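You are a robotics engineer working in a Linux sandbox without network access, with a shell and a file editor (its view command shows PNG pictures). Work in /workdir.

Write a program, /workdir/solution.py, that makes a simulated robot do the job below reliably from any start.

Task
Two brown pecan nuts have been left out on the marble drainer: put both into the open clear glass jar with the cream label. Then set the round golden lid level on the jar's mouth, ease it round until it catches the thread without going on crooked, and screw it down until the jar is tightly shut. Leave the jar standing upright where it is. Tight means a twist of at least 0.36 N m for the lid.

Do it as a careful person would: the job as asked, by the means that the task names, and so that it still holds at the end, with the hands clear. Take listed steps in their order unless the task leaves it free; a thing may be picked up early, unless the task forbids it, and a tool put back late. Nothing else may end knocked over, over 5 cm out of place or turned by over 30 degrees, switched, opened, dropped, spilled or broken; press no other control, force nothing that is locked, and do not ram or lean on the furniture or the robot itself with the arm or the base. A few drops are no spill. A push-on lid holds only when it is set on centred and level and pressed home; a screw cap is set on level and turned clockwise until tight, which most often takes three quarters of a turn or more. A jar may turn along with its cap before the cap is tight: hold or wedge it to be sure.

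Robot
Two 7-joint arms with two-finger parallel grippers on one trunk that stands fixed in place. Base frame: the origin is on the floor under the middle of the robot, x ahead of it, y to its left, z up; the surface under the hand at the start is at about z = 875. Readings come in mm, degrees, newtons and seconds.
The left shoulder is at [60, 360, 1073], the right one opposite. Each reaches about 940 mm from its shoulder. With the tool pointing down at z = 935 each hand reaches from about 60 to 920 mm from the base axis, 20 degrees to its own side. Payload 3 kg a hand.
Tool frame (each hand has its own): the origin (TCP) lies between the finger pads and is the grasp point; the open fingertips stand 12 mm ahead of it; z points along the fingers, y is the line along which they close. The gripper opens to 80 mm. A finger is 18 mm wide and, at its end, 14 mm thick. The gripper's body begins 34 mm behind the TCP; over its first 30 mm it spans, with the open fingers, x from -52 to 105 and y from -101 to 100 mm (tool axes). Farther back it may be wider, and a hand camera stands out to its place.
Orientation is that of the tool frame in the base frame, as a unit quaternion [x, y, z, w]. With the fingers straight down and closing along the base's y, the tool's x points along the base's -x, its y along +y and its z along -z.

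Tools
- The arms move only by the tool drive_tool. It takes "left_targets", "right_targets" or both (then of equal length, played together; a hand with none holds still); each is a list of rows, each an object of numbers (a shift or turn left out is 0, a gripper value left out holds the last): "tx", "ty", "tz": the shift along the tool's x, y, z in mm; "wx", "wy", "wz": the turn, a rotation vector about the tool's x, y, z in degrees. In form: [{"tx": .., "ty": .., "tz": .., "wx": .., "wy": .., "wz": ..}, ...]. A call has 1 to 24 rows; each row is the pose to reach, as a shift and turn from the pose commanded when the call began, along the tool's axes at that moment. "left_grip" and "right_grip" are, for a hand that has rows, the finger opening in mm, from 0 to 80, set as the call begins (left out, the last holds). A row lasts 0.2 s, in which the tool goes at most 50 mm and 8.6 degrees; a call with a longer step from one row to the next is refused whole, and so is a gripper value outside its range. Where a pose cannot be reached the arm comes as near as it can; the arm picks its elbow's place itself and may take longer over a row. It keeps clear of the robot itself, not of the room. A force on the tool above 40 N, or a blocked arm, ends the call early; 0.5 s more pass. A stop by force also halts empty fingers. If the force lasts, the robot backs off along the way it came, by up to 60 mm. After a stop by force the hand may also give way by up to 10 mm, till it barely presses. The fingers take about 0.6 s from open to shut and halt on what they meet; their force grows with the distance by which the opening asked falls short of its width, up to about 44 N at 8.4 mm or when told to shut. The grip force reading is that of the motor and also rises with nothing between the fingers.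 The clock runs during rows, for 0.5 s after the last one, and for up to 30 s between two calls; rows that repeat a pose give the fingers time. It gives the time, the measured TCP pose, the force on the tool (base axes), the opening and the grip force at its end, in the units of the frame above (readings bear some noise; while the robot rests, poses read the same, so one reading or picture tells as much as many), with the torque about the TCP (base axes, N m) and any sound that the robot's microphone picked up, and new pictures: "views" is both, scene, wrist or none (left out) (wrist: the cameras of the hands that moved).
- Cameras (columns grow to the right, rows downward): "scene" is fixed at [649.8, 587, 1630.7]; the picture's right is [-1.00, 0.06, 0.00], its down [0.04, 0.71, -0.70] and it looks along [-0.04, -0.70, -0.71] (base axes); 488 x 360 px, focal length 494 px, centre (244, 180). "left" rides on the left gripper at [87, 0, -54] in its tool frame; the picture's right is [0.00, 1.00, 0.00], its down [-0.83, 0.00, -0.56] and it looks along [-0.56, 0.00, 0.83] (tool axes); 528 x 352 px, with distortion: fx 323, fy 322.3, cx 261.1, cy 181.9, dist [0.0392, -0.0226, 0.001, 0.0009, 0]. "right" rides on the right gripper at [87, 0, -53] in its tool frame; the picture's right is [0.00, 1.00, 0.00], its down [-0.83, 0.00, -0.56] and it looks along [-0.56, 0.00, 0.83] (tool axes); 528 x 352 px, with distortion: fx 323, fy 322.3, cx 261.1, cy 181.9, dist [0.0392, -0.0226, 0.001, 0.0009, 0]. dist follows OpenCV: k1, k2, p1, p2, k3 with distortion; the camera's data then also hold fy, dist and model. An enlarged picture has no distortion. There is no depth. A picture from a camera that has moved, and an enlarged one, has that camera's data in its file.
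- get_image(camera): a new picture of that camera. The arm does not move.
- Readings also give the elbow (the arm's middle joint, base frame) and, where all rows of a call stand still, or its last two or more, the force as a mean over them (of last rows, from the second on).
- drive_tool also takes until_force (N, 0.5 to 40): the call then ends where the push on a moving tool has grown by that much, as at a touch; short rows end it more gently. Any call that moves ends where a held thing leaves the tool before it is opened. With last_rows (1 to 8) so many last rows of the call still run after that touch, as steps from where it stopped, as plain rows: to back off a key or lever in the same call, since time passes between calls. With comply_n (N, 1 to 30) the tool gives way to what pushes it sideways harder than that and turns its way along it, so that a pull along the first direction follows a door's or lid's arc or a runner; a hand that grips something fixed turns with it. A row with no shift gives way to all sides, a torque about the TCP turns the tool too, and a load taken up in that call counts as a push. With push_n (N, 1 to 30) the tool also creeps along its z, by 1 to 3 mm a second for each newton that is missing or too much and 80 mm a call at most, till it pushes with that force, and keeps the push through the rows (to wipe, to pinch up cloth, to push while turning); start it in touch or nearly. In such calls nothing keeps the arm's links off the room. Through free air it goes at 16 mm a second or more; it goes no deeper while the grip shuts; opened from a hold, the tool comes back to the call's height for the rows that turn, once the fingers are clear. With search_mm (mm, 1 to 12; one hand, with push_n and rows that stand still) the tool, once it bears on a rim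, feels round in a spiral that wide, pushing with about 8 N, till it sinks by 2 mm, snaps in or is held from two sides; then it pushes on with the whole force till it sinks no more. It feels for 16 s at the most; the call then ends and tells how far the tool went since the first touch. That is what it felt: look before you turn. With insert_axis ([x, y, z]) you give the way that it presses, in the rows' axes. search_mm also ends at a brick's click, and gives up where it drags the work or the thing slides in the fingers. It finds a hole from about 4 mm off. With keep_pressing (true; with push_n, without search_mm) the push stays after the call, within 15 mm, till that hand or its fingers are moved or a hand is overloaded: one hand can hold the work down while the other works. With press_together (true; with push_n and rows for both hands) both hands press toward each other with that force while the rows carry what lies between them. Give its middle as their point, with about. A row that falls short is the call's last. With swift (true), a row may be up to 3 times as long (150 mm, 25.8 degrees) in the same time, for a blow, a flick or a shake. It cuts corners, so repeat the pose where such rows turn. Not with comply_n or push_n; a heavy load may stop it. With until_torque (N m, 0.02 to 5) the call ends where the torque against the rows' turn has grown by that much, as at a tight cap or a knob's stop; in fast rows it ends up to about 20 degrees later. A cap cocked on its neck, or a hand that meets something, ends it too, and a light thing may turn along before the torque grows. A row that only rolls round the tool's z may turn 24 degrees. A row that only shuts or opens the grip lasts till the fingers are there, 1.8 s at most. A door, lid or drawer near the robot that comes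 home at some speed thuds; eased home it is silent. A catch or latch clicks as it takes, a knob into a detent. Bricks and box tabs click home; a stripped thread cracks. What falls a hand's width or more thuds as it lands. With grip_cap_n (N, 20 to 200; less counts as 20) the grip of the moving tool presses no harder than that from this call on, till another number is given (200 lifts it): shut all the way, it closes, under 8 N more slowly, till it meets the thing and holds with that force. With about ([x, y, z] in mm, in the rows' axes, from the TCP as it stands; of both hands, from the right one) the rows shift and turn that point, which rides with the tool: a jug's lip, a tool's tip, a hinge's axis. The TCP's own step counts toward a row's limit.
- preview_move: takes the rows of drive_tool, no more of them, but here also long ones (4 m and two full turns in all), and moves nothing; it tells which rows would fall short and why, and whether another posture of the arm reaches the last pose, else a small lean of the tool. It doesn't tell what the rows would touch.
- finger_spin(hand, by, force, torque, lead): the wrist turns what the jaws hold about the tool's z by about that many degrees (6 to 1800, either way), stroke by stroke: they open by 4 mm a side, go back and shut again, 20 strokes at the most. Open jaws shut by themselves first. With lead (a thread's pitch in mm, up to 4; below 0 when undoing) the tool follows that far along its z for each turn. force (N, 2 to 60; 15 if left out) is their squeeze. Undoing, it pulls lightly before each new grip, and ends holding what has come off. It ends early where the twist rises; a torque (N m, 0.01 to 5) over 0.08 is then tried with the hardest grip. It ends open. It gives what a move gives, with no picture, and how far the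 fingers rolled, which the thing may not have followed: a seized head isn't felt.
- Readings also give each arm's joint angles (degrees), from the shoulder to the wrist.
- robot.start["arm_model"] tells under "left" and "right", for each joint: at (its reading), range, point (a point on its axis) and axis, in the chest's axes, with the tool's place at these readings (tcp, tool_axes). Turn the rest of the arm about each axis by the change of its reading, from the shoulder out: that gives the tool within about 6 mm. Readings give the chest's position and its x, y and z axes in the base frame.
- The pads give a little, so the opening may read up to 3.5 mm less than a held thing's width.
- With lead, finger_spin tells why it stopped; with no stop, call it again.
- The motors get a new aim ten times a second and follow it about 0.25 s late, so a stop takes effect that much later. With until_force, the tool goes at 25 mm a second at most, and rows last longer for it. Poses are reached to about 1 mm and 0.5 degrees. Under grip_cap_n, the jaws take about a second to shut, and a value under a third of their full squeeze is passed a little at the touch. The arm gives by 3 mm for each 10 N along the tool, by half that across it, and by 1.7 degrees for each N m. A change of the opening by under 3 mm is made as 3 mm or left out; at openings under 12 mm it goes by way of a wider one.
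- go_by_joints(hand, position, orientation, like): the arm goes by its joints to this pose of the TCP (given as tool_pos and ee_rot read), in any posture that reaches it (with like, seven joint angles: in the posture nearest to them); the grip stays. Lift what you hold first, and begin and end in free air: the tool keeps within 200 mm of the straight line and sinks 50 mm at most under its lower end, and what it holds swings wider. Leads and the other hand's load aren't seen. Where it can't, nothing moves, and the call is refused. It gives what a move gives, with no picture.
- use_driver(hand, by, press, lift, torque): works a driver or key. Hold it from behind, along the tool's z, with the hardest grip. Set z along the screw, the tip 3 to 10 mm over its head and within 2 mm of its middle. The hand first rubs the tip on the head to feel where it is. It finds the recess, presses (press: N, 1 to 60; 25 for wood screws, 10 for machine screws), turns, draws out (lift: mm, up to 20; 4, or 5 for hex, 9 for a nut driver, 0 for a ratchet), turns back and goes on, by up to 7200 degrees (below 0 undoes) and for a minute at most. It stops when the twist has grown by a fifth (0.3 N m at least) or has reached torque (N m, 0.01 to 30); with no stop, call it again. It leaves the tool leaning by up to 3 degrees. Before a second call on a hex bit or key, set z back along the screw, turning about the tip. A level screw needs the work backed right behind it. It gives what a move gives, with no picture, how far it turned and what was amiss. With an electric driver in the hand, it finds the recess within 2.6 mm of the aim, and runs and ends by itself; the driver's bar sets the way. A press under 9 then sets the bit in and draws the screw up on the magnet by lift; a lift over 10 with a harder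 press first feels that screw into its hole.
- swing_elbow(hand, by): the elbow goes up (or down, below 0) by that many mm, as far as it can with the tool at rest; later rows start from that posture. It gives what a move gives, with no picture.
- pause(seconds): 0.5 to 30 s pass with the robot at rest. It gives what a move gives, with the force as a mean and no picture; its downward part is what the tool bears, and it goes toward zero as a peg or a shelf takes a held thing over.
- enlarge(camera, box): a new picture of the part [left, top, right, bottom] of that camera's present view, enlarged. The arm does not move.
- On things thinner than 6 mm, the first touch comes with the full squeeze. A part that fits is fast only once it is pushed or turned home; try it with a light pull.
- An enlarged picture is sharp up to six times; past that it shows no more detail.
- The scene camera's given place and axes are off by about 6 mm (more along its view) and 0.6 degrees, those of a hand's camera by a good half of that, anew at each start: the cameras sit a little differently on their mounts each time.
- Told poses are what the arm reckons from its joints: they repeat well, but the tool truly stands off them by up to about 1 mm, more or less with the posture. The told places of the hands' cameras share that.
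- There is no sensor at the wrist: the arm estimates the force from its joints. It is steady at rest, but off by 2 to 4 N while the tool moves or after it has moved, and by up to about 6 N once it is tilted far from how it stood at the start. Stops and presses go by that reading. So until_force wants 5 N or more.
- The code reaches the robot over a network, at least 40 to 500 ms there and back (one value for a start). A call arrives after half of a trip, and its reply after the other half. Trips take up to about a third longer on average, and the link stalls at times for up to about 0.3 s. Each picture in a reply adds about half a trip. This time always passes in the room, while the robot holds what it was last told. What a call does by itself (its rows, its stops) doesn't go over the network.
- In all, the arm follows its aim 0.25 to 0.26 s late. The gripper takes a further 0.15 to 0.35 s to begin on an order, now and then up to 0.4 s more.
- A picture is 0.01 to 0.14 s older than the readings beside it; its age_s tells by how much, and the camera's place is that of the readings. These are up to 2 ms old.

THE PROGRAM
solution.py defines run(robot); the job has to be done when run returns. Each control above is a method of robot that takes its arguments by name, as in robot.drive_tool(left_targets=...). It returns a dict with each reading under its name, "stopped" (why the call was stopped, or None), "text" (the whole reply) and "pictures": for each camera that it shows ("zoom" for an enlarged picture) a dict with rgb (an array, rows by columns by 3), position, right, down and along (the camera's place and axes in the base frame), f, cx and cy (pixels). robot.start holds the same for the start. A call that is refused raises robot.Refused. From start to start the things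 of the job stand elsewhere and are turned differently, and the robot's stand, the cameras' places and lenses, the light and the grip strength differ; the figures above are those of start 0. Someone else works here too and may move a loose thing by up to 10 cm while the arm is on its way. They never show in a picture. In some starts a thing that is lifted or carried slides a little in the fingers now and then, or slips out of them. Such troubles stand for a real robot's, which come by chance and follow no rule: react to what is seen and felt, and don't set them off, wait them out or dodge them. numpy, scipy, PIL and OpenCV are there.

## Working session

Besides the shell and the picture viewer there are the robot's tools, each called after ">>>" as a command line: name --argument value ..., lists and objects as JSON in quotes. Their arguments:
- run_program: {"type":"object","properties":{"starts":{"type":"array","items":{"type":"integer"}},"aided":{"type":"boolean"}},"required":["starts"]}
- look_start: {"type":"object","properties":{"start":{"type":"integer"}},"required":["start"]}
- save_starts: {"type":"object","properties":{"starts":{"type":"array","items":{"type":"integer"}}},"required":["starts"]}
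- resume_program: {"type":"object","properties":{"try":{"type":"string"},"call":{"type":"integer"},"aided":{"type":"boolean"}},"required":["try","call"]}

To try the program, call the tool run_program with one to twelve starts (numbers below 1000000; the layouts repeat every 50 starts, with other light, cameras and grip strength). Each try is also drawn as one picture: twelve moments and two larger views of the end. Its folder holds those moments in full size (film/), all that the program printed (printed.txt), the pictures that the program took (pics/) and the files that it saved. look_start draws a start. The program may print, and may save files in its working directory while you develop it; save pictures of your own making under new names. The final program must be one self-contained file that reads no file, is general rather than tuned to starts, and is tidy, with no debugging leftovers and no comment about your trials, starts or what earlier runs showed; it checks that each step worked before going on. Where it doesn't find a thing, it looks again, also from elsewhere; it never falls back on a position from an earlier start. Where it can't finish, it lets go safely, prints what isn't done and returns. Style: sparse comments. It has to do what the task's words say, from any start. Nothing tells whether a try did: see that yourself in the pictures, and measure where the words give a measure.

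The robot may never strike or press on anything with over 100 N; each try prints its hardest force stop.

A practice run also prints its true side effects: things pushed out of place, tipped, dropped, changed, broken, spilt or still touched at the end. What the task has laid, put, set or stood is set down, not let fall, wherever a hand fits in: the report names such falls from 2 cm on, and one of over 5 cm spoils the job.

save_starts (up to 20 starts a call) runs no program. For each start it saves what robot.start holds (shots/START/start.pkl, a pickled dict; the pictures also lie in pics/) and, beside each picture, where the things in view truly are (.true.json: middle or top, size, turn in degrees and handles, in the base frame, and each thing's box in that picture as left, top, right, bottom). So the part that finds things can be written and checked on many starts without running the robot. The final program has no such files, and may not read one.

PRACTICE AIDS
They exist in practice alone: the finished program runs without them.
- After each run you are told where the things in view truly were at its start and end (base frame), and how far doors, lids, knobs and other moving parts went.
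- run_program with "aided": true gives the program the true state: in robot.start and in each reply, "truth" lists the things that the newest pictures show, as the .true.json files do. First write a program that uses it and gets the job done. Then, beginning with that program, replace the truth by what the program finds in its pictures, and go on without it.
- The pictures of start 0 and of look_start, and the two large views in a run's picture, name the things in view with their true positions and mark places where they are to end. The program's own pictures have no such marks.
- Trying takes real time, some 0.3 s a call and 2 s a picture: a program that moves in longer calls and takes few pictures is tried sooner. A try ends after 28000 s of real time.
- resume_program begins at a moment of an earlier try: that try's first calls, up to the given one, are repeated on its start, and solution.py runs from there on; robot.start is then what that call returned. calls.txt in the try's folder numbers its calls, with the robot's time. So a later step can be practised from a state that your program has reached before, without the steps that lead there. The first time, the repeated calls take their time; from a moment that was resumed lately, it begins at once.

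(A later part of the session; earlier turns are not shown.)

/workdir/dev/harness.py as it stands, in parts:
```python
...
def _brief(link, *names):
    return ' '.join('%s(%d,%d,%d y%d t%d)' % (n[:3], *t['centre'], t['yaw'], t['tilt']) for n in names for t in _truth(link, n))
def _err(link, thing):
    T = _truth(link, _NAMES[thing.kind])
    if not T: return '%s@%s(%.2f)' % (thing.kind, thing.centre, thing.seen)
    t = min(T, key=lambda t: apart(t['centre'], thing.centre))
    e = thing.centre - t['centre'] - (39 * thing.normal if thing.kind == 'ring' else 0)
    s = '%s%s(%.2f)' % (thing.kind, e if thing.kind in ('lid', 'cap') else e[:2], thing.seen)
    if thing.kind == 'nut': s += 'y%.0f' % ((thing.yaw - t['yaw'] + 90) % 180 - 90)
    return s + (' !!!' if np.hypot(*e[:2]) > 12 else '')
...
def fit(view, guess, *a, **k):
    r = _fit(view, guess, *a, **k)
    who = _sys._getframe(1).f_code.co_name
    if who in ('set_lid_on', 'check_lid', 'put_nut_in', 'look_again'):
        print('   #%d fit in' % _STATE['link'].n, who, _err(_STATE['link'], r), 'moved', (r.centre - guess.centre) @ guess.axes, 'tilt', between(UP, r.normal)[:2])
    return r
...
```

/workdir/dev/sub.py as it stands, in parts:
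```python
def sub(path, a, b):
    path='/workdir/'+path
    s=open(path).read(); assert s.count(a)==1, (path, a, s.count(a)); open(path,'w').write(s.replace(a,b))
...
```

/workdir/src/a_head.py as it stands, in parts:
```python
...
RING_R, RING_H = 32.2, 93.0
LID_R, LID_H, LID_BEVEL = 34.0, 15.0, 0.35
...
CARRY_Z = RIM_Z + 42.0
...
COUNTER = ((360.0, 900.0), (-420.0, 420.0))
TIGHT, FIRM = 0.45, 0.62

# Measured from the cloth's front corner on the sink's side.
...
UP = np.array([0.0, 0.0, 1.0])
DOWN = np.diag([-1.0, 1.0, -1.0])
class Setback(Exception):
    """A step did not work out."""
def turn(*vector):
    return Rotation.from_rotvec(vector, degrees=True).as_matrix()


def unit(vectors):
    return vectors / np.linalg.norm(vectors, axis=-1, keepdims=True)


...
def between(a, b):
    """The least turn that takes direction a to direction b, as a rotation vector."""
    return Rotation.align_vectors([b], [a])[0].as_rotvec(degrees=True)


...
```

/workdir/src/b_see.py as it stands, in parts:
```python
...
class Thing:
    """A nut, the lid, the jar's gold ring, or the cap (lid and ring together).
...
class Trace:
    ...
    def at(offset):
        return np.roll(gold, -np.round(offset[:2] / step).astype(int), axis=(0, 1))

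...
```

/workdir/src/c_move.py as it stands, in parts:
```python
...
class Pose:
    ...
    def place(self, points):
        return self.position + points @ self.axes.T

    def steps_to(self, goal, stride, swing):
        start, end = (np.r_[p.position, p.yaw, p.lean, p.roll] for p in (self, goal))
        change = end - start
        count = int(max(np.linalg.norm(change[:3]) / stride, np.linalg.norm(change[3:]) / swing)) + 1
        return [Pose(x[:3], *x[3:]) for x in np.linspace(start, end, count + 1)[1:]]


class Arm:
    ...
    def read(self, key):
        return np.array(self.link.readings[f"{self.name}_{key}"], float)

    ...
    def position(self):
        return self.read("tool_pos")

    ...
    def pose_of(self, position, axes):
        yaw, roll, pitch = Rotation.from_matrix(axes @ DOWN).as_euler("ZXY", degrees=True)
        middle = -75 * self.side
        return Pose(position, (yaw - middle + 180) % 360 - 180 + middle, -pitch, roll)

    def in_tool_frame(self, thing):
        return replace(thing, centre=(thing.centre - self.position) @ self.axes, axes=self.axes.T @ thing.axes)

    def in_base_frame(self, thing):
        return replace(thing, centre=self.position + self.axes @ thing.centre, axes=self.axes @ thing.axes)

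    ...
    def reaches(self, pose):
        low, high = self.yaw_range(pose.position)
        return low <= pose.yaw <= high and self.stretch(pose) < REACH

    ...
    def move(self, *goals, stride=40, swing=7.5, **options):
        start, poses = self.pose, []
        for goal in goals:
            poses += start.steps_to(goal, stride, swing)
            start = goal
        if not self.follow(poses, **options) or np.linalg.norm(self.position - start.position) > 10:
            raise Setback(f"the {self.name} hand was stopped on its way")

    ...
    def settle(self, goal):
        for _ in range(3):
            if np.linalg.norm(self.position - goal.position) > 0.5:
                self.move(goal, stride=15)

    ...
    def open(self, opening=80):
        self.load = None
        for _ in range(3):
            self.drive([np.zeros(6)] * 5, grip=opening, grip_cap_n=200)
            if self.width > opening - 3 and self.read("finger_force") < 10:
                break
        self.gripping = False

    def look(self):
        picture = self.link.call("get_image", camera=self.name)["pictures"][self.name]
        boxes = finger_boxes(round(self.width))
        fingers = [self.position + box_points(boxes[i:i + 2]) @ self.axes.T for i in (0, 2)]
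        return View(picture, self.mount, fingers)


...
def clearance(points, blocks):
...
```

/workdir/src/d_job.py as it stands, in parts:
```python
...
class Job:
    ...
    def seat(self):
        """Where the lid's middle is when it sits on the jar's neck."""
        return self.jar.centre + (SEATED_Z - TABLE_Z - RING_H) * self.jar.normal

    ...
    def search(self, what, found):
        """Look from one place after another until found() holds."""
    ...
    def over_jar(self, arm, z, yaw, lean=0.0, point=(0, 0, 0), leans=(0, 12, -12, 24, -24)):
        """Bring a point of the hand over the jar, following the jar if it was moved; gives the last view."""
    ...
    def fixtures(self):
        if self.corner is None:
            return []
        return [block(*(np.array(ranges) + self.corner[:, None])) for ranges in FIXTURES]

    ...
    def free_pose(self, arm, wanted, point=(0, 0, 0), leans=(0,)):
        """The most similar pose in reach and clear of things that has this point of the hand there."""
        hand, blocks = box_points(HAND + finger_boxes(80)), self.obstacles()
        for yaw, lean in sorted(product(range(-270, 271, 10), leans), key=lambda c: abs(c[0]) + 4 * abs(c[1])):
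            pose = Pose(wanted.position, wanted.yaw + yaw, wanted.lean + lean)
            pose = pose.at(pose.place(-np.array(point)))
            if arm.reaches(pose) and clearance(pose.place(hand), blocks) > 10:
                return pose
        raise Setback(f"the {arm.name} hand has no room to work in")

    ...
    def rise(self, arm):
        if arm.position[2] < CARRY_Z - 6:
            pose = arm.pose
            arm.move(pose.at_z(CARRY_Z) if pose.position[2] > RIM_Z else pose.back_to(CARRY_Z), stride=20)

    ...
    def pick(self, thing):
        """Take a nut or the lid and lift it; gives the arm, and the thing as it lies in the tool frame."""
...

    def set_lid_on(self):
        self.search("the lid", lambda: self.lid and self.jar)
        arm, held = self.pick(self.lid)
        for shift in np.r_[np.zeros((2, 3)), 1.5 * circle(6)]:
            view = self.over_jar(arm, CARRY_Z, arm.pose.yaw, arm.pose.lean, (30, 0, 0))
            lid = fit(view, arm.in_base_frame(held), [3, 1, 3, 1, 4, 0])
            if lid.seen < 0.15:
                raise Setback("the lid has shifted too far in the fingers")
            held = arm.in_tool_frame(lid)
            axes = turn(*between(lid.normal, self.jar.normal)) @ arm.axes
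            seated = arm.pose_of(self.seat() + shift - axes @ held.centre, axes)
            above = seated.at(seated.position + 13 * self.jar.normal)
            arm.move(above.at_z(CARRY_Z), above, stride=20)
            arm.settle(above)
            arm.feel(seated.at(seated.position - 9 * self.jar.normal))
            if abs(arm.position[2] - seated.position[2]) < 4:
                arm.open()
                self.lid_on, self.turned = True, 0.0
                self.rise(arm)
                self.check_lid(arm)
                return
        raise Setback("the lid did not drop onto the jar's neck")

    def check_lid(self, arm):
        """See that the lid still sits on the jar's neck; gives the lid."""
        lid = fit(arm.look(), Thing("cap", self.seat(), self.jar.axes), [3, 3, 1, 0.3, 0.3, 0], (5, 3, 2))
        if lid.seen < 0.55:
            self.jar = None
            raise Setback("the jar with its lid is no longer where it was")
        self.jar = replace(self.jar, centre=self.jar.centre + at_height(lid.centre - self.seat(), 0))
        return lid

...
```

```bash
cd /workdir && cat dev/harness.py dev/e16.py dev/sub.py build.sh dev/offline.py dev/shots.py; ls dev; ls runs 2>/dev/null | tail; ls
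```

```text
# ---- development harness
import pickle as _pk, time as _tm, sys as _sys
np.set_printoptions(suppress=True, precision=1, linewidth=220)
_LOG = []
_NAMES = {'ring': 'biscuit jar', 'lid': 'lid', 'cap': 'lid', 'nut': 'pecan nut'}
_STATE = {'link': None, 'where': {}}
def _truth(link, name):
    return [t for t in (link.readings.get('truth') or []) if t.get('name') == name]
def _brief(link, *names):
    return ' '.join('%s(%d,%d,%d y%d t%d)' % (n[:3], *t['centre'], t['yaw'], t['tilt']) for n in names for t in _truth(link, n))
def _err(link, thing):
    T = _truth(link, _NAMES[thing.kind])
    if not T: return '%s@%s(%.2f)' % (thing.kind, thing.centre, thing.seen)
    t = min(T, key=lambda t: apart(t['centre'], thing.centre))
    e = thing.centre - t['centre'] - (39 * thing.normal if thing.kind == 'ring' else 0)
    s = '%s%s(%.2f)' % (thing.kind, e if thing.kind in ('lid', 'cap') else e[:2], thing.seen)
    if thing.kind == 'nut': s += 'y%.0f' % ((thing.yaw - t['yaw'] + 90) % 180 - 90)
    return s + (' !!!' if np.hypot(*e[:2]) > 12 else '')
_call = Link.call
def _c(self, name, **kw):
    _STATE['link'] = self
    r = _call(self, name, **kw)
    self.n = getattr(self, 'n', 0) + 1
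    notes = [l for l in r['text'].split('\n') if not l.startswith(('left_', 'right_', 'chest', 'time', 'left joints', 'right joints', 'picture', 'truth'))]
    if name != 'get_image' and (notes or r.get('stopped')): print('   #%d t=%s' % (self.n, r.get('time')), name, [n[:110] for n in notes])
    now = _brief(self, 'biscuit jar', 'lid', 'pecan nut')
    h = 'left' if 'left_targets' in kw or 'left' in (kw.get('hand'), kw.get('camera')) else 'right'
    _TRACK.append('#%d t=%s %s %s %s w%s %s' % (self.n, r.get('time'), name[:5], h[0], np.round(self.readings[h+'_tool_pos']), self.readings[h+'_grip_width'], now))
    if name == 'get_image':
        _LOG.append(dict(n=self.n, hand=h, pic=r['pictures'][h], truth=r.get('truth'), pos=self.readings[h+'_tool_pos'], rot=self.readings[h+'_ee_rot'], width=self.readings[h+'_grip_width']))
    return r
_TRACK = []
Link.call = _c
_armlook = Arm.look
def _al(self):
    v = _armlook(self); _LOG[-1].update(mount=self.mount.copy(), load=self.load); return v
Arm.look = _al
_look = Job.look
def _l(self, arm):
    view, things = _look(self, arm)
    _LOG[-1].update(corner=self.corner)
    p = arm.pose
    print('#%d t=%s look %s %s y%.0f l%.0f w%.0f q3 %d:' % (self.link.n, self.link.readings['time'], arm.name[0], p.position.round(), p.yaw, p.lean, arm.width, arm.swivel), *[_err(self.link, t) for t in things])
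    return view, things
Job.look = _l
def _wrap(cls, name, show):
    f = getattr(cls, name)
    def g(self, *a, **k):
        r = f(self, *a, **k)
        text = show(self, r, *a)
        if text is not None: print('  ', name, *text)
        return r
    setattr(cls, name, g)
_fit = fit
def fit(view, guess, *a, **k):
    r = _fit(view, guess, *a, **k)
    who = _sys._getframe(1).f_code.co_name
    if who in ('set_lid_on', 'check_lid', 'put_nut_in', 'look_again'):
        print('   #%d fit in' % _STATE['link'].n, who, _err(_STATE['link'], r), 'moved', (r.centre - guess.centre) @ guess.axes, 'tilt', between(UP, r.normal)[:2])
    return r
_wrap(Job, 'get_ready', lambda s, r: ([arm.mount[:3] for arm in s.arms], _err(s.link, s.jar), between(UP, s.jar.normal)))
_wrap(Job, 'plan_grasp', lambda s, r, t, f: (r[0].name, r[1].position, round(r[1].yaw), r[1].lean, r[2], 'room %.1f' % clearance(r[1].place(box_points(HAND + finger_boxes(r[2]))), s.obstacles(but=t))))
_wrap(Job, 'count_nuts', lambda s, r: (s.nuts_in, round(float(r), 2)))
_wrap(Job, 'stroke', lambda s, r, arm, a: ('twist %.2f turned %.0f' % (r, s.turned), arm.position, _brief(s.link, 'lid', 'biscuit jar')))
_wrap(Arm, 'shut', lambda s, r, f: (s.name, s.position, s.width, float(s.read('finger_force'))))
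_wrap(Arm, 'change_posture', lambda s, r, *a: (s.name, s.position.round(), s.read('joint angles').round()))
_wrap(Arm, 'feel', lambda s, r, goal, *a: ('lid', s.position - goal.position, _brief(s.link, 'lid', 'biscuit jar')) if s.load == 'lid' else None)
_wrap(Arm, 'drive', lambda s, r, rows: ('y%.0f' % s.pose.yaw, 'F', s.read('force'), 'Tz %.2f' % s.twist, 'other %.2f' % s.link.readings[('right' if s.side > 0 else 'left') + '_wrist_torque'][2], _brief(s.link, 'lid', 'biscuit jar')) if _sys._getframe(2).f_code.co_name in ('stroke', 'unscrew') else None)
_run = run
def run(robot, body=None):
    import io, contextlib
    t = _tm.process_time(); w = _tm.time(); out = io.StringIO()
    try:
        with contextlib.redirect_stdout(out): (body or _run)(robot)
    finally:
        open('log.txt', 'w').write(out.getvalue())
        open('track.txt', 'w').write('\n'.join(_TRACK))
        lines = out.getvalue().split('\n')
        for l in [l for l in lines if l[:1].isalpha()] + [l for l in lines if ' stroke ' in l][-1:]: print(l[:200])
        print('seat tries %d cpu %.1f wall %.0f' % (sum('feel lid' in l for l in lines), _tm.process_time() - t, _tm.time() - w))
        _pk.dump(_LOG, open('data.pkl', 'wb'))

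_main = run
def body(robot):
    job = Job(robot)
    L, R = job.arms
    arm = R
    arm.mount = np.array(MOUNT); arm.calibrated = True; arm.load = 'lid'; arm.gripping = True
    job.corner = np.array([747., -193, 0]); job.nuts_in = 2
    job.jar = Thing('ring', np.array([479., -41.5, 968]), turn(0.5, 2, 0))
    held = Thing('lid', np.array([0, 0, 7.5]), DOWN.copy())
    def attempt(dx, dy, search):
        nonlocal held
        view = job.over_jar(arm, CARRY_Z, 150, arm.pose.lean, (30, 0, 0))
        lid = fit(view, arm.in_base_frame(held), [3, 1, 3, 1, 4, 0])
        T = _brief(job.link, 'lid')
        held = arm.in_tool_frame(lid)
        axes = turn(*between(lid.normal, job.jar.normal)) @ arm.axes
        shift = axes @ [dx, dy, 0]
        n = job.jar.normal
        u = unit(np.cross(axes[:, 1], -n))
        def pose(out, up, tip):
            tipped = turn(*(tip * np.cross(n, u))) @ axes
            return arm.pose_of(job.seat() + shift + out * u + up * n - tipped @ held.centre, tipped)
        arm.move(pose(6, 40, 8), pose(6, 20, 8), stride=20)
        arm.settle(pose(6, 20, 8))
        log = []
        for w in ((6, 9.5, 8), (-2, 9.5, 8), (-2, 5, 0), (-1, -9, 0)):
            ok = arm.follow(arm.pose.steps_to(pose(*w), 4, 2.5), until_force=8)
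            log.append('%s %s F%s' % (ok, (arm.position - pose(*w).position) @ axes, arm.read('force') @ axes))
        arm.look()
        print('T', dx, dy, 'lean %.0f' % arm.pose.lean, 'high %.1f' % (arm.position[2] - pose(0, 0, 0).position[2]), _brief(job.link, 'lid', 'biscuit jar'))
        print('   ', *log)
        p = arm.pose
        q = replace(p, yaw=p.yaw + 6)
        arm.move(q, stride=3); arm.move(q.at(q.position + 14 * n), stride=3)
    for dx, dy in ((0, 0), (-1, 0), (3, 0), (1, 2), (1, -2), (-1, 2)): attempt(dx, dy, False)
def run(robot): _main(robot, body)
MOUNT = [0.0136591924533985, -0.7612337320035636, 1.7356192632397314, 0.08517617214219586, -0.02071857988157338, -0.02004695551403912]
def sub(path, a, b):
    path='/workdir/'+path
    s=open(path).read(); assert s.count(a)==1, (path, a, s.count(a)); open(path,'w').write(s.replace(a,b))
A='src/a_head.py'; B='src/b_see.py'; C='src/c_move.py'; J='src/d_job.py'; H='dev/harness.py'
#!/bin/bash
cd /workdir
if [ "$1" = dev ]; then cat src/*.py dev/harness.py $2 > solution.py; else cat src/*.py > solution.py; fi
python3 -m py_compile solution.py && rm -rf __pycache__
import pickle, glob, re, sys, numpy as np
src = ''.join(open(f).read() for f in sorted(glob.glob('/workdir/src/*.py')))
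exec(compile(src, 'sol', 'exec'))
np.set_printoptions(suppress=True, precision=1, linewidth=220)
def frames(run):
    L = pickle.load(open(f'/workdir/runs/{run}/data.pkl', 'rb'))
    mounts = {}
    for e in L:
        if 'mount' in e: mounts[e['hand']] = e['mount']
        e['mount'] = mounts.get(e['hand'], np.zeros(6))
    return {e['n']: e for e in L}
def view_of(e):
    pos, axes = np.array(e['pos']), Rotation.from_quat(e['rot']).as_matrix()
    boxes = finger_boxes(round(e['width']))
    return View(e['pic'], e['mount'], [pos + box_points(boxes[i:i+2]) @ axes.T for i in (0, 2)])
def truth(e, name): return [t for t in e['truth'] or [] if t['name'] == name]
import sys, pickle, numpy as np, cv2
sys.path.insert(0,'/workdir/dev')
from data import sheet
run=sys.argv[1]; ns=[int(a) for a in sys.argv[4:]]
L=pickle.load(open(f'/workdir/runs/{run}/data.pkl','rb'))
ims=[]
for e in L:
    if not ns or e['n'] in ns:
        im=e['pic']['rgb'].copy(); cv2.putText(im,'#%d'%e['n'],(4,16),0,0.6,(255,255,0),2); ims.append(im)
sheet(ims,int(sys.argv[2]),'/tmp/a.png',float(sys.argv[3]))
base.py
cam.py
collect.py
data.py
e1.py
e10.py
e11.py
e12.py
e13.py
e14.py
e15.py
e16.py
e2.py
e3.py
e4.py
e5.py
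e6.py
e7.py
e8.py
e9.py
harness.py
kin.py
last.sh
mont.py
offline.py
shots.py
src_v1
sub.py
017_start9
018_start14
019_start19
020_start7
021_start2
022_start14
023_start19
024_start19
025_start19
026_start19
build.sh
dev
pics
runs
shots
show_truth.py
solution.py
src
start0
```

```bash
cd /workdir && cat > /tmp/ed.py <<'EOF'
import sys; sys.path.insert(0,'/workdir/dev')
from sub import *
s=open('/workdir/'+J).read()
a=s.index('    def set_lid_on(self):'); b=s.index('    def check_lid(self, arm):')
new='''    def hook_on(self, arm, lid):
        """Hook the held lid's lower edge over the neck, draw it in and level it; tells whether it sank."""
        up = self.jar.normal
        level = turn(*between(lid.normal, up)) @ arm.axes
        outward = unit(np.cross(up, level[:, 1]))
        edge = arm.in_tool_frame(lid).centre + (RING_R * outward - LID_H / 2 * up) @ level
        seated_edge = self.seat() + RING_R * outward - LID_H / 2 * up

        def pose(out, height, tip):
            axes = turn(*(tip * np.cross(up, outward))) @ level
            return arm.pose_of(seated_edge + out * outward + height * up - axes @ edge, axes)

        arm.move(pose(7, 35, HOOK_TIP), pose(7, 17, HOOK_TIP), stride=20)
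        arm.settle(pose(7, 17, HOOK_TIP))
        for waypoint in ((7, 4, HOOK_TIP), (-2.5, 4, HOOK_TIP), (-2.5, 4, 0), (-1.5, -9, 0)):
            arm.follow(arm.pose.steps_to(pose(*waypoint), 4, 2.5), until_force=8)
        return abs(arm.position[2] - pose(0, 0, 0).position[2]) < 3.2

    def set_lid_on(self):
        self.search("the lid", lambda: self.lid and self.jar)
        arm, held = self.pick(self.lid)
        view = self.over_jar(arm, CARRY_Z, arm.pose.yaw, arm.pose.lean + HOOK_TIP, (30, 0, 0), leans=(0,))
        lid = fit(view, arm.in_base_frame(held), [2, 0.7, 1, 0.4, 1.2, 0])
        if lid.seen < 0.15:
            raise Setback("the lid has shifted too far in the fingers")
        if not self.hook_on(arm, lid):
            eased = replace(arm.pose, yaw=arm.pose.yaw + 6)
            arm.move(eased, eased.at(eased.position + 15 * self.jar.normal), stride=3)
            raise Setback("the lid did not sink onto the jar's neck")
        arm.open()
        self.lid_on, self.turned = True, 0.0
        self.rise(arm)
        self.check_lid(arm)

'''
open('/workdir/'+J,'w').write(s[:a]+new+s[b:])
sub(A,"TIGHT, FIRM = 0.45, 0.62\n","HOOK_TIP = 12.0\nTIGHT, FIRM = 0.45, 0.62\n")
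sub(J,'''            if arm.reaches(pose) and clearance(pose.place(hand), blocks) > 10:
                return pose
''','''            points = pose.place(hand)
            if arm.reaches(pose) and min(clearance(points, blocks), clearance(points - 45 * UP, self.fixtures())) > 10:
                return pose
''')
EOF
python3 /tmp/ed.py
cat > dev/e17.py <<'EOF'

_main = run
def body(robot):
    job = Job(robot)
    L, R = job.arms
    arm = R
    arm.mount = np.array(MOUNT); arm.calibrated = True; arm.load = 'lid'; arm.gripping = True
    job.corner = np.array([747., -193, 0]); job.nuts_in = 2
    job.jar = Thing('ring', np.array([479., -41.5, 968]), turn(0.5, 2, 0))
    held = Thing('lid', np.array([0, 0, 7.5]), DOWN.copy())
    lean0 = arm.pose.lean
    _follow = Arm.follow
    log = []
    def follow(self, poses, **k):
        ok = _follow(self, poses, **k)
        if 'until_force' in k: log.append('%s %s F%s' % (ok, (arm.position - poses[-1].position) @ arm.axes, arm.read('force') @ arm.axes))
        return ok
    Arm.follow = follow
    def attempt(dx, dy, dz):
        log.clear()
        view = job.over_jar(arm, CARRY_Z, 150, lean0 + HOOK_TIP, (30, 0, 0), leans=(0,))
        lid = fit(view, arm.in_base_frame(held), [2, 0.7, 1, 0.4, 1.2, 0])
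        print('T fit', _err(job.link, lid), _err(job.link, job.jar), 'rot', between(arm.in_base_frame(held).normal, lid.normal) @ arm.axes, _brief(job.link, 'lid', 'biscuit jar'))
        lid = replace(lid, centre=lid.centre - arm.axes @ [dx, dy, -dz])
        ok = job.hook_on(arm, lid)
        arm.look()
        print('T', dx, dy, dz, ok, 'lean %.0f' % arm.pose.lean, arm.position, _brief(job.link, 'lid', 'biscuit jar'))
        print('T  ', *log)
        p = arm.pose
        q = replace(p, yaw=p.yaw + 6)
        arm.move(q, stride=3); arm.move(q.at(q.position + 15 * job.jar.normal), stride=3)
    for d in ((0, 0, 0), (2.5, 0, 0), (0, 2.5, 0), (0, -2.5, 0), (-3, 0, 0), (0, 0, 2), (0, 2, -2), (-2, -2, -2), (2, 2, 2)): attempt(*d)
def run(robot): _main(robot, body)
MOUNT = [0.0136591924533985, -0.7612337320035636, 1.7356192632397314, 0.08517617214219586, -0.02071857988157338, -0.02004695551403912]
EOF
./build.sh dev dev/e17.py; sed -n 60,80p runs/023_start19/track.txt; grep -n "fit in set_lid_on" runs/023_start19/log.txt
```

```text
#60 t=106.2 drive r [ 424.   -7. 1064.] w80.0 bis(478,-42,930 y59 t2) lid(650,-20,882 y-90 t0) pec(491,-45,890 y-13 t89) pec(461,-28,899 y105 t105)
#61 t=None get_i r [ 424.   -7. 1064.] w80.0 bis(478,-42,930 y59 t2) lid(650,-20,882 y-90 t0) pec(491,-45,890 y-13 t89) pec(461,-28,899 y105 t105)
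#62 t=108.7 drive r [ 651.  -20. 1024.] w80.0 bis(478,-42,930 y59 t2) lid(650,-20,882 y-90 t0) pec(491,-45,890 y-13 t89) pec(461,-28,899 y105 t105)
#63 t=None get_i r [ 651.  -20. 1024.] w80.0 bis(478,-42,930 y59 t2) lid(650,-20,882 y-90 t0) pec(491,-45,890 y-13 t89) pec(461,-28,899 y105 t105)
#64 t=110.2 drive r [ 650.  -18. 1025.] w80.0 bis(478,-42,930 y59 t2) lid(650,-20,882 y-90 t0) pec(491,-45,890 y-13 t89) pec(461,-28,899 y105 t105)
#65 t=114.6 drive r [650. -18. 935.] w80.0 bis(478,-42,930 y59 t2) lid(650,-20,882 y-90 t0) pec(491,-45,890 y-13 t89) pec(461,-28,899 y105 t105)
#66 t=None get_i r [650. -18. 935.] w80.0 bis(478,-42,930 y59 t2) lid(650,-20,882 y-90 t0) pec(491,-45,890 y-13 t89) pec(461,-28,899 y105 t105)
#67 t=116.0 drive r [650. -19. 935.] w80.0 bis(478,-42,930 y59 t2) lid(650,-20,882 y-90 t0) pec(491,-45,890 y-13 t89) pec(461,-28,899 y105 t105)
#68 t=118.7 drive r [650. -19. 890.] w80.0 bis(478,-42,930 y59 t2) lid(650,-20,882 y-90 t0) pec(491,-45,890 y-13 t89) pec(461,-28,899 y105 t105)
#69 t=121.4 drive r [650. -19. 890.] w67.1 bis(478,-42,930 y59 t2) lid(650,-19,883 y-90 t0) pec(491,-45,890 y-13 t89) pec(461,-28,899 y105 t105)
#70 t=123.6 drive r [ 650.  -19. 1025.] w67.1 bis(478,-42,930 y59 t2) lid(650,-19,1017 y-90 t0) pec(491,-45,890 y-13 t89) pec(461,-28,899 y105 t105)
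#71 t=125.5 drive r [ 454.  -28. 1026.] w67.1 bis(478,-42,930 y59 t2) lid(454,-28,1018 y-89 t0) pec(491,-45,890 y-13 t89) pec(461,-28,899 y105 t105)
#72 t=None get_i r [ 454.  -28. 1026.] w67.1 bis(478,-42,930 y59 t2) lid(454,-28,1018 y-89 t0) pec(491,-45,890 y-13 t89) pec(461,-28,899 y105 t105)
#73 t=127.7 drive r [ 480.  -41. 1002.] w67.1 bis(478,-42,930 y59 t2) lid(480,-41,995 y-90 t4) pec(491,-45,890 y-13 t89) pec(461,-28,899 y105 t105)
#74 t=128.8 drive r [ 480.  -41. 1004.] w67.1 bis(478,-42,930 y59 t2) lid(479,-42,996 y-89 t4) pec(491,-45,890 y-13 t89) pec(461,-28,899 y105 t105)
#75 t=129.9 drive r [ 479.  -41. 1002.] w67.1 bis(478,-42,930 y59 t2) lid(479,-41,995 y-89 t4) pec(491,-45,890 y-13 t89) pec(461,-28,899 y105 t105)
#76 t=131.0 drive r [ 479.  -41. 1002.] w67.1 bis(478,-42,930 y59 t2) lid(479,-41,995 y-89 t4) pec(491,-45,890 y-13 t89) pec(461,-28,899 y105 t105)
#77 t=132.5 drive r [479. -41. 994.] w67.1 bis(478,-42,930 y59 t2) lid(479,-42,987 y-89 t7) pec(492,-45,890 y-12 t89) pec(462,-28,899 y105 t105)
#78 t=134.5 drive r [480. -41. 994.] w80.0 bis(478,-42,930 y59 t2) lid(480,-42,983 y-88 t2) pec(491,-45,890 y-12 t89) pec(462,-28,899 y105 t105)
#79 t=135.8 drive r [ 479.  -42. 1025.] w80.0 bis(478,-42,930 y59 t2) lid(480,-42,983 y-88 t2) pec(491,-45,890 y-12 t89) pec(462,-28,899 y105 t105)
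#80 t=None get_i r [ 479.  -42. 1025.] w80.0 bis(478,-42,930 y59 t2) lid(480,-42,983 y-88 t2) pec(491,-45,890 y-12 t89) pec(462,-28,899 y105 t105)
35:   #72 fit in set_lid_on lid[ 0.4 -0.1  0.5](0.32) moved [-0.9 -0.   0.5] tilt [-0.5 -1.8]
```

>>> resume_program --try "023_start19" --call 72 --aided true

```text
start 19: the program ran to its end; ended at 273 s after 118 calls; force stops 0; side effects: biscuit jar/cap is still touched; picture: runs/027_start19/film.png
truly, at the start (base frame, mm): pecan nut middle [513.0, -136.0, 887.0], turned 126.0 degrees; biscuit jar middle [478.0, -42.0, 930.0], turned 59.0 degrees; pecan nut middle [498.0, 103.0, 887.0], turned -16.0 degrees; sink tap middle [744.0, -512.0, 1176.0], turned to 0.0 degrees (shut 0.0, open 120.0); spare wall tap middle [789.0, 56.0, 1162.0], turned to 0.0 degrees (shut 0.0, open 120.0); dish sponge middle [798.0, 185.0, 913.0]; lid middle [650.0, -20.0, 882.0], turned -90.0 degrees; dish soap bottle middle [854.0, 71.0, 967.0], turned -80.0 degrees; sponge caddy middle [805.0, 175.0, 896.0], turned -86.0 degrees
truly, at the end (base frame, mm): pecan nut middle [493.0, -30.0, 890.0], turned 49.0 degrees; biscuit jar middle [481.0, -38.0, 929.0], turned 106.0 degrees; pecan nut middle [461.0, -40.0, 893.0], turned 133.0 degrees; lid middle [479.0, -36.0, 997.0], turned -74.0 degrees; front right burner knob middle [320.0, 497.0, 878.0], turned to 0.0 degrees (shut 0.0, open 160.0); front right pan grate middle [465.0, 539.0, 886.0], turned -90.0 degrees; back right burner knob middle [320.0, 582.0, 878.0], turned to 0.0 degrees (shut 0.0, open 160.0); blue sink cloth middle [805.0, -66.0, 877.0], its own corners [[766.0, 69.0, 876.0], [746.0, -190.0, 876.0], [750.0, -191.0, 878.0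], [776.0, 65.0, 881.0]], 51% lying open; front right burner cap middle [465.0, 539.0, 887.0], turned -90.0 degrees; spare wall tap middle [789.0, 56.0, 1162.0], turned to 0.0 degrees (shut 0.0, open 120.0); oven knob middle [320.0, 665.0, 878.0], turned to 0.0 degrees (shut 0.0, open 170.0); dish soap bottle middle [854.0, 71.0, 967.0], turned -80.0 degrees; dish sponge middle [798.0, 185.0, 913.0]; sponge caddy middle [805.0, 175.0, 896.0], turned -86.0 degrees; back left burner knob middle [320.0, 747.0, 878.0], turned to 0.0 degrees (shut 0.0, open 160.0)
truly, parts that move: sink tap turns from 0 (shut) to 120 (open) degrees: 0 at the start, 0 to 0 on the way, 0 at the end; spare wall tap turns from 0 (shut) to 120 (open) degrees: 0 at the start, 0 to 0 on the way, 0 at the end; front right burner knob turns from 0 (shut) to 160 (open) degrees: 0 at the start, 0 to 0 on the way, 0 at the end; back right burner knob turns from 0 (shut) to 160 (open) degrees: 0 at the start, 0 to 0 on the way, 0 at the end; oven knob turns from 0 (shut) to 170 (open) degrees: 0 at the start, 0 to 0 on the way, 0 at the end; back left burner knob turns from 0 (shut) to 160 (open) degrees: 0 at the start, 0 to 0 on the way, 0 at the end
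79,-40,930 y70 t2)
T   True [-0.1 -0.2 -0.4] F[ 1.6 -0.8 -0.3] True [-0.3 -1.2 -2.5] F[ 2.8 -3.4 -3.1] False [ 1.3 -0.8 -6.2] F[-0.3  0.6 -3.4] False [ -0.4  -1.6 -18. ] F[-0.3 -0.3 -1.1]
T fit lid[0.5 0.1 2.3](0.33) ring[-0.7  1. ](0.75) rot [ 0.   1.7 -0. ] lid(454,-25,1023 y-85 t6) bis(479,-41,930 y70 t2)
T 0 -2.5 0 True lean 4 [480.1 -36.8 991.1] lid(481,-37,983 y-85 t1) bis(480,-37,930 y74 t1)
T   True [-0.9  0.3 -0.9] F[ 0.2 -1.2 -0.5] True [0.3 0.1 0.2] F[1.2 0.5 0.5] True [ 0.1 -0.6 -0.6] F[ 1.  -0.4 -1.3] False [ -0.3  -0.5 -11.4] F[ 2.6 -1.6 -0.8]
T fit lid[ 0.1 -0.2  1.8](0.33) ring[-1.1  1. ](0.72) rot [0.  1.1 0. ] lid(454,-25,1023 y-84 t9) bis(481,-38,929 y81 t0)
T -3 0 0 False lean 3 [476.9 -33.9 990.9] lid(478,-35,983 y-83 t2) bis(479,-36,930 y82 t2)
T   True [ 0.3 -0.   0.5] F[ 1.3 -2.1  0.6] True [-0.5  0.5 -0. ] F[2.2 0.1 0.5] True [-0.3 -0.4  0.6] F[ 3.3 -0.9  1.8] False [ -0.5  -0.7 -12.2] F[4.  0.  0.1]
T fit lid[ 0.1 -0.2  2.1](0.31) ring[-1.5  0.2](0.75) rot [ 0.   1.3 -0. ] lid(456,-22,1023 y-83 t7) bis(481,-36,930 y88 t1)
T 0 0 2 True lean 3 [478.8 -33.8 991.5] lid(480,-35,983 y-82 t2) bis(478,-35,930 y88 t2)
T   True [0.6 0.3 0.3] F[ 0.9 -1.2  0.9] True [ 0.2  0.7 -0.1] F[ 1.   0.7 -0.3] True [ 0.  -0.7 -0.1] F[ 2.6 -1.3  0.6] False [ -0.9  -0.8 -10.2] F[ 3.   0.8 -1. ]
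T fit lid[0.2 0.2 1.1](0.32) ring[-0.6  1.1](0.75) rot [0.1 0.6 0. ] lid(456,-21,1022 y-82 t10) bis(480,-36,930 y94 t1)
T 0 2 -2 False lean 4 [478.9 -34.6 991.5] lid(480,-35,983 y-82 t2) bis(478,-35,930 y98 t2)
T   True [-0.4 -0.3 -0.3] F[-0.1 -2.  -2.3] True [ 0.6 -0.7 -1.9] F[ 3.4 -4.  -6.8] False [ 2.8 -2.1 -7.9] F[ 1.3  0.6 -0.2] False [  0.9  -1.7 -13.5] F[ 0.6 -0.4 -1.9]
T fit lid[0.8 0.  1. ](0.33) ring[-1.4  1.3](0.75) rot [0.  0.7 0. ] lid(455,-20,1023 y-83 t10) bis(480,-35,929 y103 t0)
T -2 -2 -2 False lean 11 [ 483.5  -34.6 1000.8] lid(484,-36,990 y-82 t9) bis(480,-35,929 y101 t0)
T   False [-0.6  0.3 -4.1] F[ 1.2  0.3 -0.4] False [ 5.   0.4 -6. ] F[-0.5  0.9 -2.6] False [  6.8   0.6 -12.8] F[ 0.7  1.1 -0. ] False [  4.    0.8 -25. ] F[-0.5  1.8 -1.1]
T fit lid[ 1.1 -0.6  2.7](0.32) ring[-1.9  1.1](0.74) rot [0.1 0.3 0. ] lid(455,-20,1020 y-81 t10) bis(480,-35,929 y101 t0)
T 2 2 2 True lean 2 [476.1 -33.8 993.1] lid(478,-36,983 y-80 t1) bis(479,-36,930 y101 t1)
T   True [-0.2  0.1  0.1] F[1.1 1.  0.9] True [ 0.8  0.3 -0.5] F[ 1.2 -1.3  0.2] True [-1.5 -0.2 -0.3] F[ 1.7 -0.7  0.2] False [ -0.5  -0.6 -11.6] F[ 3.7  0.2 -0.4]
seat tries 0 cpu 4.1 wall 476
```

```bash
cd /workdir && cat runs/027_start19/log.txt | cut -c1-260
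```

```text
#2 t=127.1 look r [ 454.  -26. 1031.] y150 l12 w67 q3 8: ring[-0.1  0.7](0.76)
T fit lid[0.1 0.7 0.4](0.33) ring[-0.1  0.7](0.76) rot [0.  0.5 0. ] lid(453,-26,1024 y-90 t12) bis(478,-42,930 y59 t2)
   #8 t=137.0 drive_tool ['stopped in row 4 (right hand): the force on the tool changed by as much as was asked; the commanded pose now l']
T 0 0 0 True lean 2 [478.1 -41.1 990.7] lid(479,-41,984 y-89 t2) bis(477,-40,931 y59 t2)
T   True [ 0.1 -0.1  0. ] F[ 0.3 -0.3 -0.1] True [ 0.  -0.2 -0.2] F[ 2.  -0.1  0.2] True [-0.5 -0.1 -0. ] F[ 2.1 -0.4  0.9] False [ -0.    0.3 -10.1] F[ 3.6 -0.3  0.4]
#14 t=142.6 look r [ 454.  -26. 1032.] y150 l12 w67 q3 7: ring[-0.2  0.5](0.75)
T fit lid[-0.1  0.1  0.2](0.33) ring[-0.2  0.5](0.75) rot [ 0.   0.7 -0. ] lid(454,-26,1025 y-90 t11) bis(479,-40,930 y63 t2)
   #22 t=154.5 drive_tool ['stopped in row 3 (right hand): the force on the tool changed by as much as was asked; the commanded pose now l']
T 2.5 0 0 True lean 3 [480.  -40.4 990.3] lid(481,-41,983 y-89 t2) bis(479,-40,930 y63 t2)
T   True [-0.1 -0.5  0. ] F[ 1.5  0.7 -1.4] True [ 0.5  0.1 -0.5] F[1.6 0.1 0.4] True [-0.3 -0.3 -0.2] F[ 0.   0.2 -0.2] False [ -1.    0.5 -10.1] F[ 1.7  0.3 -0.4]
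#28 t=160.1 look r [ 454.  -26. 1032.] y150 l12 w67 q3 6: ring[-0.6  0.8](0.75)
T fit lid[ 0.4 -0.7  1.3](0.32) ring[-0.6  0.8](0.75) rot [0.  0.3 0. ] lid(454,-25,1023 y-87 t11) bis(479,-41,930 y69 t2)
   #35 t=170.3 drive_tool ['stopped in row 5 (right hand): the force on the tool changed by as much as was asked; the commanded pose now l']
   #36 t=171.7 drive_tool ['stopped in row 3 (right hand): the force on the tool changed by as much as was asked; the commanded pose now l']
T 0 2.5 0 False lean 6 [478.3 -40.8 998.9] lid(479,-41,990 y-84 t1) bis(479,-40,930 y70 t2)
T   True [-0.1 -0.2 -0.4] F[ 1.6 -0.8 -0.3] True [-0.3 -1.2 -2.5] F[ 2.8 -3.4 -3.1] False [ 1.3 -0.8 -6.2] F[-0.3  0.6 -3.4] False [ -0.4  -1.6 -18. ] F[-0.3 -0.3 -1.1]
#42 t=177.3 look r [ 455.  -25. 1032.] y150 l12 w67 q3 5: ring[-0.7  1. ](0.75)
T fit lid[0.5 0.1 2.3](0.33) ring[-0.7  1. ](0.75) rot [ 0.   1.7 -0. ] lid(454,-25,1023 y-85 t6) bis(479,-41,930 y70 t2)
   #50 t=189.1 drive_tool ['stopped in row 3 (right hand): the force on the tool changed by as much as was asked; the commanded pose now l']
T 0 -2.5 0 True lean 4 [480.1 -36.8 991.1] lid(481,-37,983 y-85 t1) bis(480,-37,930 y74 t1)
T   True [-0.9  0.3 -0.9] F[ 0.2 -1.2 -0.5] True [0.3 0.1 0.2] F[1.2 0.5 0.5] True [ 0.1 -0.6 -0.6] F[ 1.  -0.4 -1.3] False [ -0.3  -0.5 -11.4] F[ 2.6 -1.6 -0.8]
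#56 t=194.8 look r [ 454.  -25. 1032.] y150 l12 w67 q3 4: ring[-1.1  1. ](0.72)
T fit lid[ 0.1 -0.2  1.8](0.33) ring[-1.1  1. ](0.72) rot [0.  1.1 0. ] lid(454,-25,1023 y-84 t9) bis(481,-38,929 y81 t0)
   #61 t=203.1 drive_tool ['stopped in row 3 (right hand): the force on the tool changed by as much as was asked; the commanded pose now l']
T -3 0 0 False lean 3 [476.9 -33.9 990.9] lid(478,-35,983 y-83 t2) bis(479,-36,930 y82 t2)
T   True [ 0.3 -0.   0.5] F[ 1.3 -2.1  0.6] True [-0.5  0.5 -0. ] F[2.2 0.1 0.5] True [-0.3 -0.4  0.6] F[ 3.3 -0.9  1.8] False [ -0.5  -0.7 -12.2] F[4.  0.  0.1]
#67 t=209.0 look r [ 456.  -22. 1032.] y150 l12 w67 q3 3: ring[-1.5  0.2](0.75)
T fit lid[ 0.1 -0.2  2.1](0.31) ring[-1.5  0.2](0.75) rot [ 0.   1.3 -0. ] lid(456,-22,1023 y-83 t7) bis(481,-36,930 y88 t1)
   #75 t=220.8 drive_tool ['stopped in row 3 (right hand): the force on the tool changed by as much as was asked; the commanded pose now l']
T 0 0 2 True lean 3 [478.8 -33.8 991.5] lid(480,-35,983 y-82 t2) bis(478,-35,930 y88 t2)
T   True [0.6 0.3 0.3] F[ 0.9 -1.2  0.9] True [ 0.2  0.7 -0.1] F[ 1.   0.7 -0.3] True [ 0.  -0.7 -0.1] F[ 2.6 -1.3  0.6] False [ -0.9  -0.8 -10.2] F[ 3.   0.8 -1. ]
#81 t=226.4 look r [ 455.  -20. 1031.] y150 l12 w66 q3 2: ring[-0.6  1.1](0.75)
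T fit lid[0.2 0.2 1.1](0.32) ring[-0.6  1.1](0.75) rot [0.1 0.6 0. ] lid(456,-21,1022 y-82 t10) bis(480,-36,930 y94 t1)
   #88 t=236.5 drive_tool ['stopped in row 5 (right hand): the force on the tool changed by as much as was asked; the commanded pose now l']
   #89 t=238.2 drive_tool ['stopped in row 5 (right hand): the force on the tool changed by as much as was asked; the commanded pose now l']
T 0 2 -2 False lean 4 [478.9 -34.6 991.5] lid(480,-35,983 y-82 t2) bis(478,-35,930 y98 t2)
T   True [-0.4 -0.3 -0.3] F[-0.1 -2.  -2.3] True [ 0.6 -0.7 -1.9] F[ 3.4 -4.  -6.8] False [ 2.8 -2.1 -7.9] F[ 1.3  0.6 -0.2] False [  0.9  -1.7 -13.5] F[ 0.6 -0.4 -1.9]
#95 t=244.0 look r [ 455.  -20. 1031.] y150 l12 w66 q3 1: ring[-1.4  1.3](0.75)
T fit lid[0.8 0.  1. ](0.33) ring[-1.4  1.3](0.75) rot [0.  0.7 0. ] lid(455,-20,1023 y-83 t10) bis(480,-35,929 y103 t0)
   #100 t=251.1 drive_tool ['stopped in row 5 (right hand): the force on the tool changed by as much as was asked; the commanded pose now l']
   #101 t=252.4 drive_tool ['stopped in row 3 (right hand): the force on the tool changed by as much as was asked; the commanded pose now l']
   #102 t=253.7 drive_tool ['stopped in row 3 (right hand): the force on the tool changed by as much as was asked; the commanded pose now l']
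   #103 t=254.8 drive_tool ['stopped in row 2 (right hand): the force on the tool changed by as much as was asked; the commanded pose now l']
T -2 -2 -2 False lean 11 [ 483.5  -34.6 1000.8] lid(484,-36,990 y-82 t9) bis(480,-35,929 y101 t0)
T   False [-0.6  0.3 -4.1] F[ 1.2  0.3 -0.4] False [ 5.   0.4 -6. ] F[-0.5  0.9 -2.6] False [  6.8   0.6 -12.8] F[ 0.7  1.1 -0. ] False [  4.    0.8 -25. ] F[-0.5  1.8 -1.1]
#109 t=260.2 look r [ 454.  -20. 1031.] y150 l13 w66 q3 0: ring[-1.9  1.1](0.74)
T fit lid[ 1.1 -0.6  2.7](0.32) ring[-1.9  1.1](0.74) rot [0.1 0.3 0. ] lid(455,-20,1020 y-81 t10) bis(480,-35,929 y101 t0)
   #115 t=269.9 drive_tool ['stopped in row 3 (right hand): the force on the tool changed by as much as was asked; the commanded pose now l']
T 2 2 2 True lean 2 [476.1 -33.8 993.1] lid(478,-36,983 y-80 t1) bis(479,-36,930 y101 t1)
T   True [-0.2  0.1  0.1] F[1.1 1.  0.9] True [ 0.8  0.3 -0.5] F[ 1.2 -1.3  0.2] True [-1.5 -0.2 -0.3] F[ 1.7 -0.7  0.2] False [ -0.5  -0.6 -11.6] F[ 3.7  0.2 -0.4]
```

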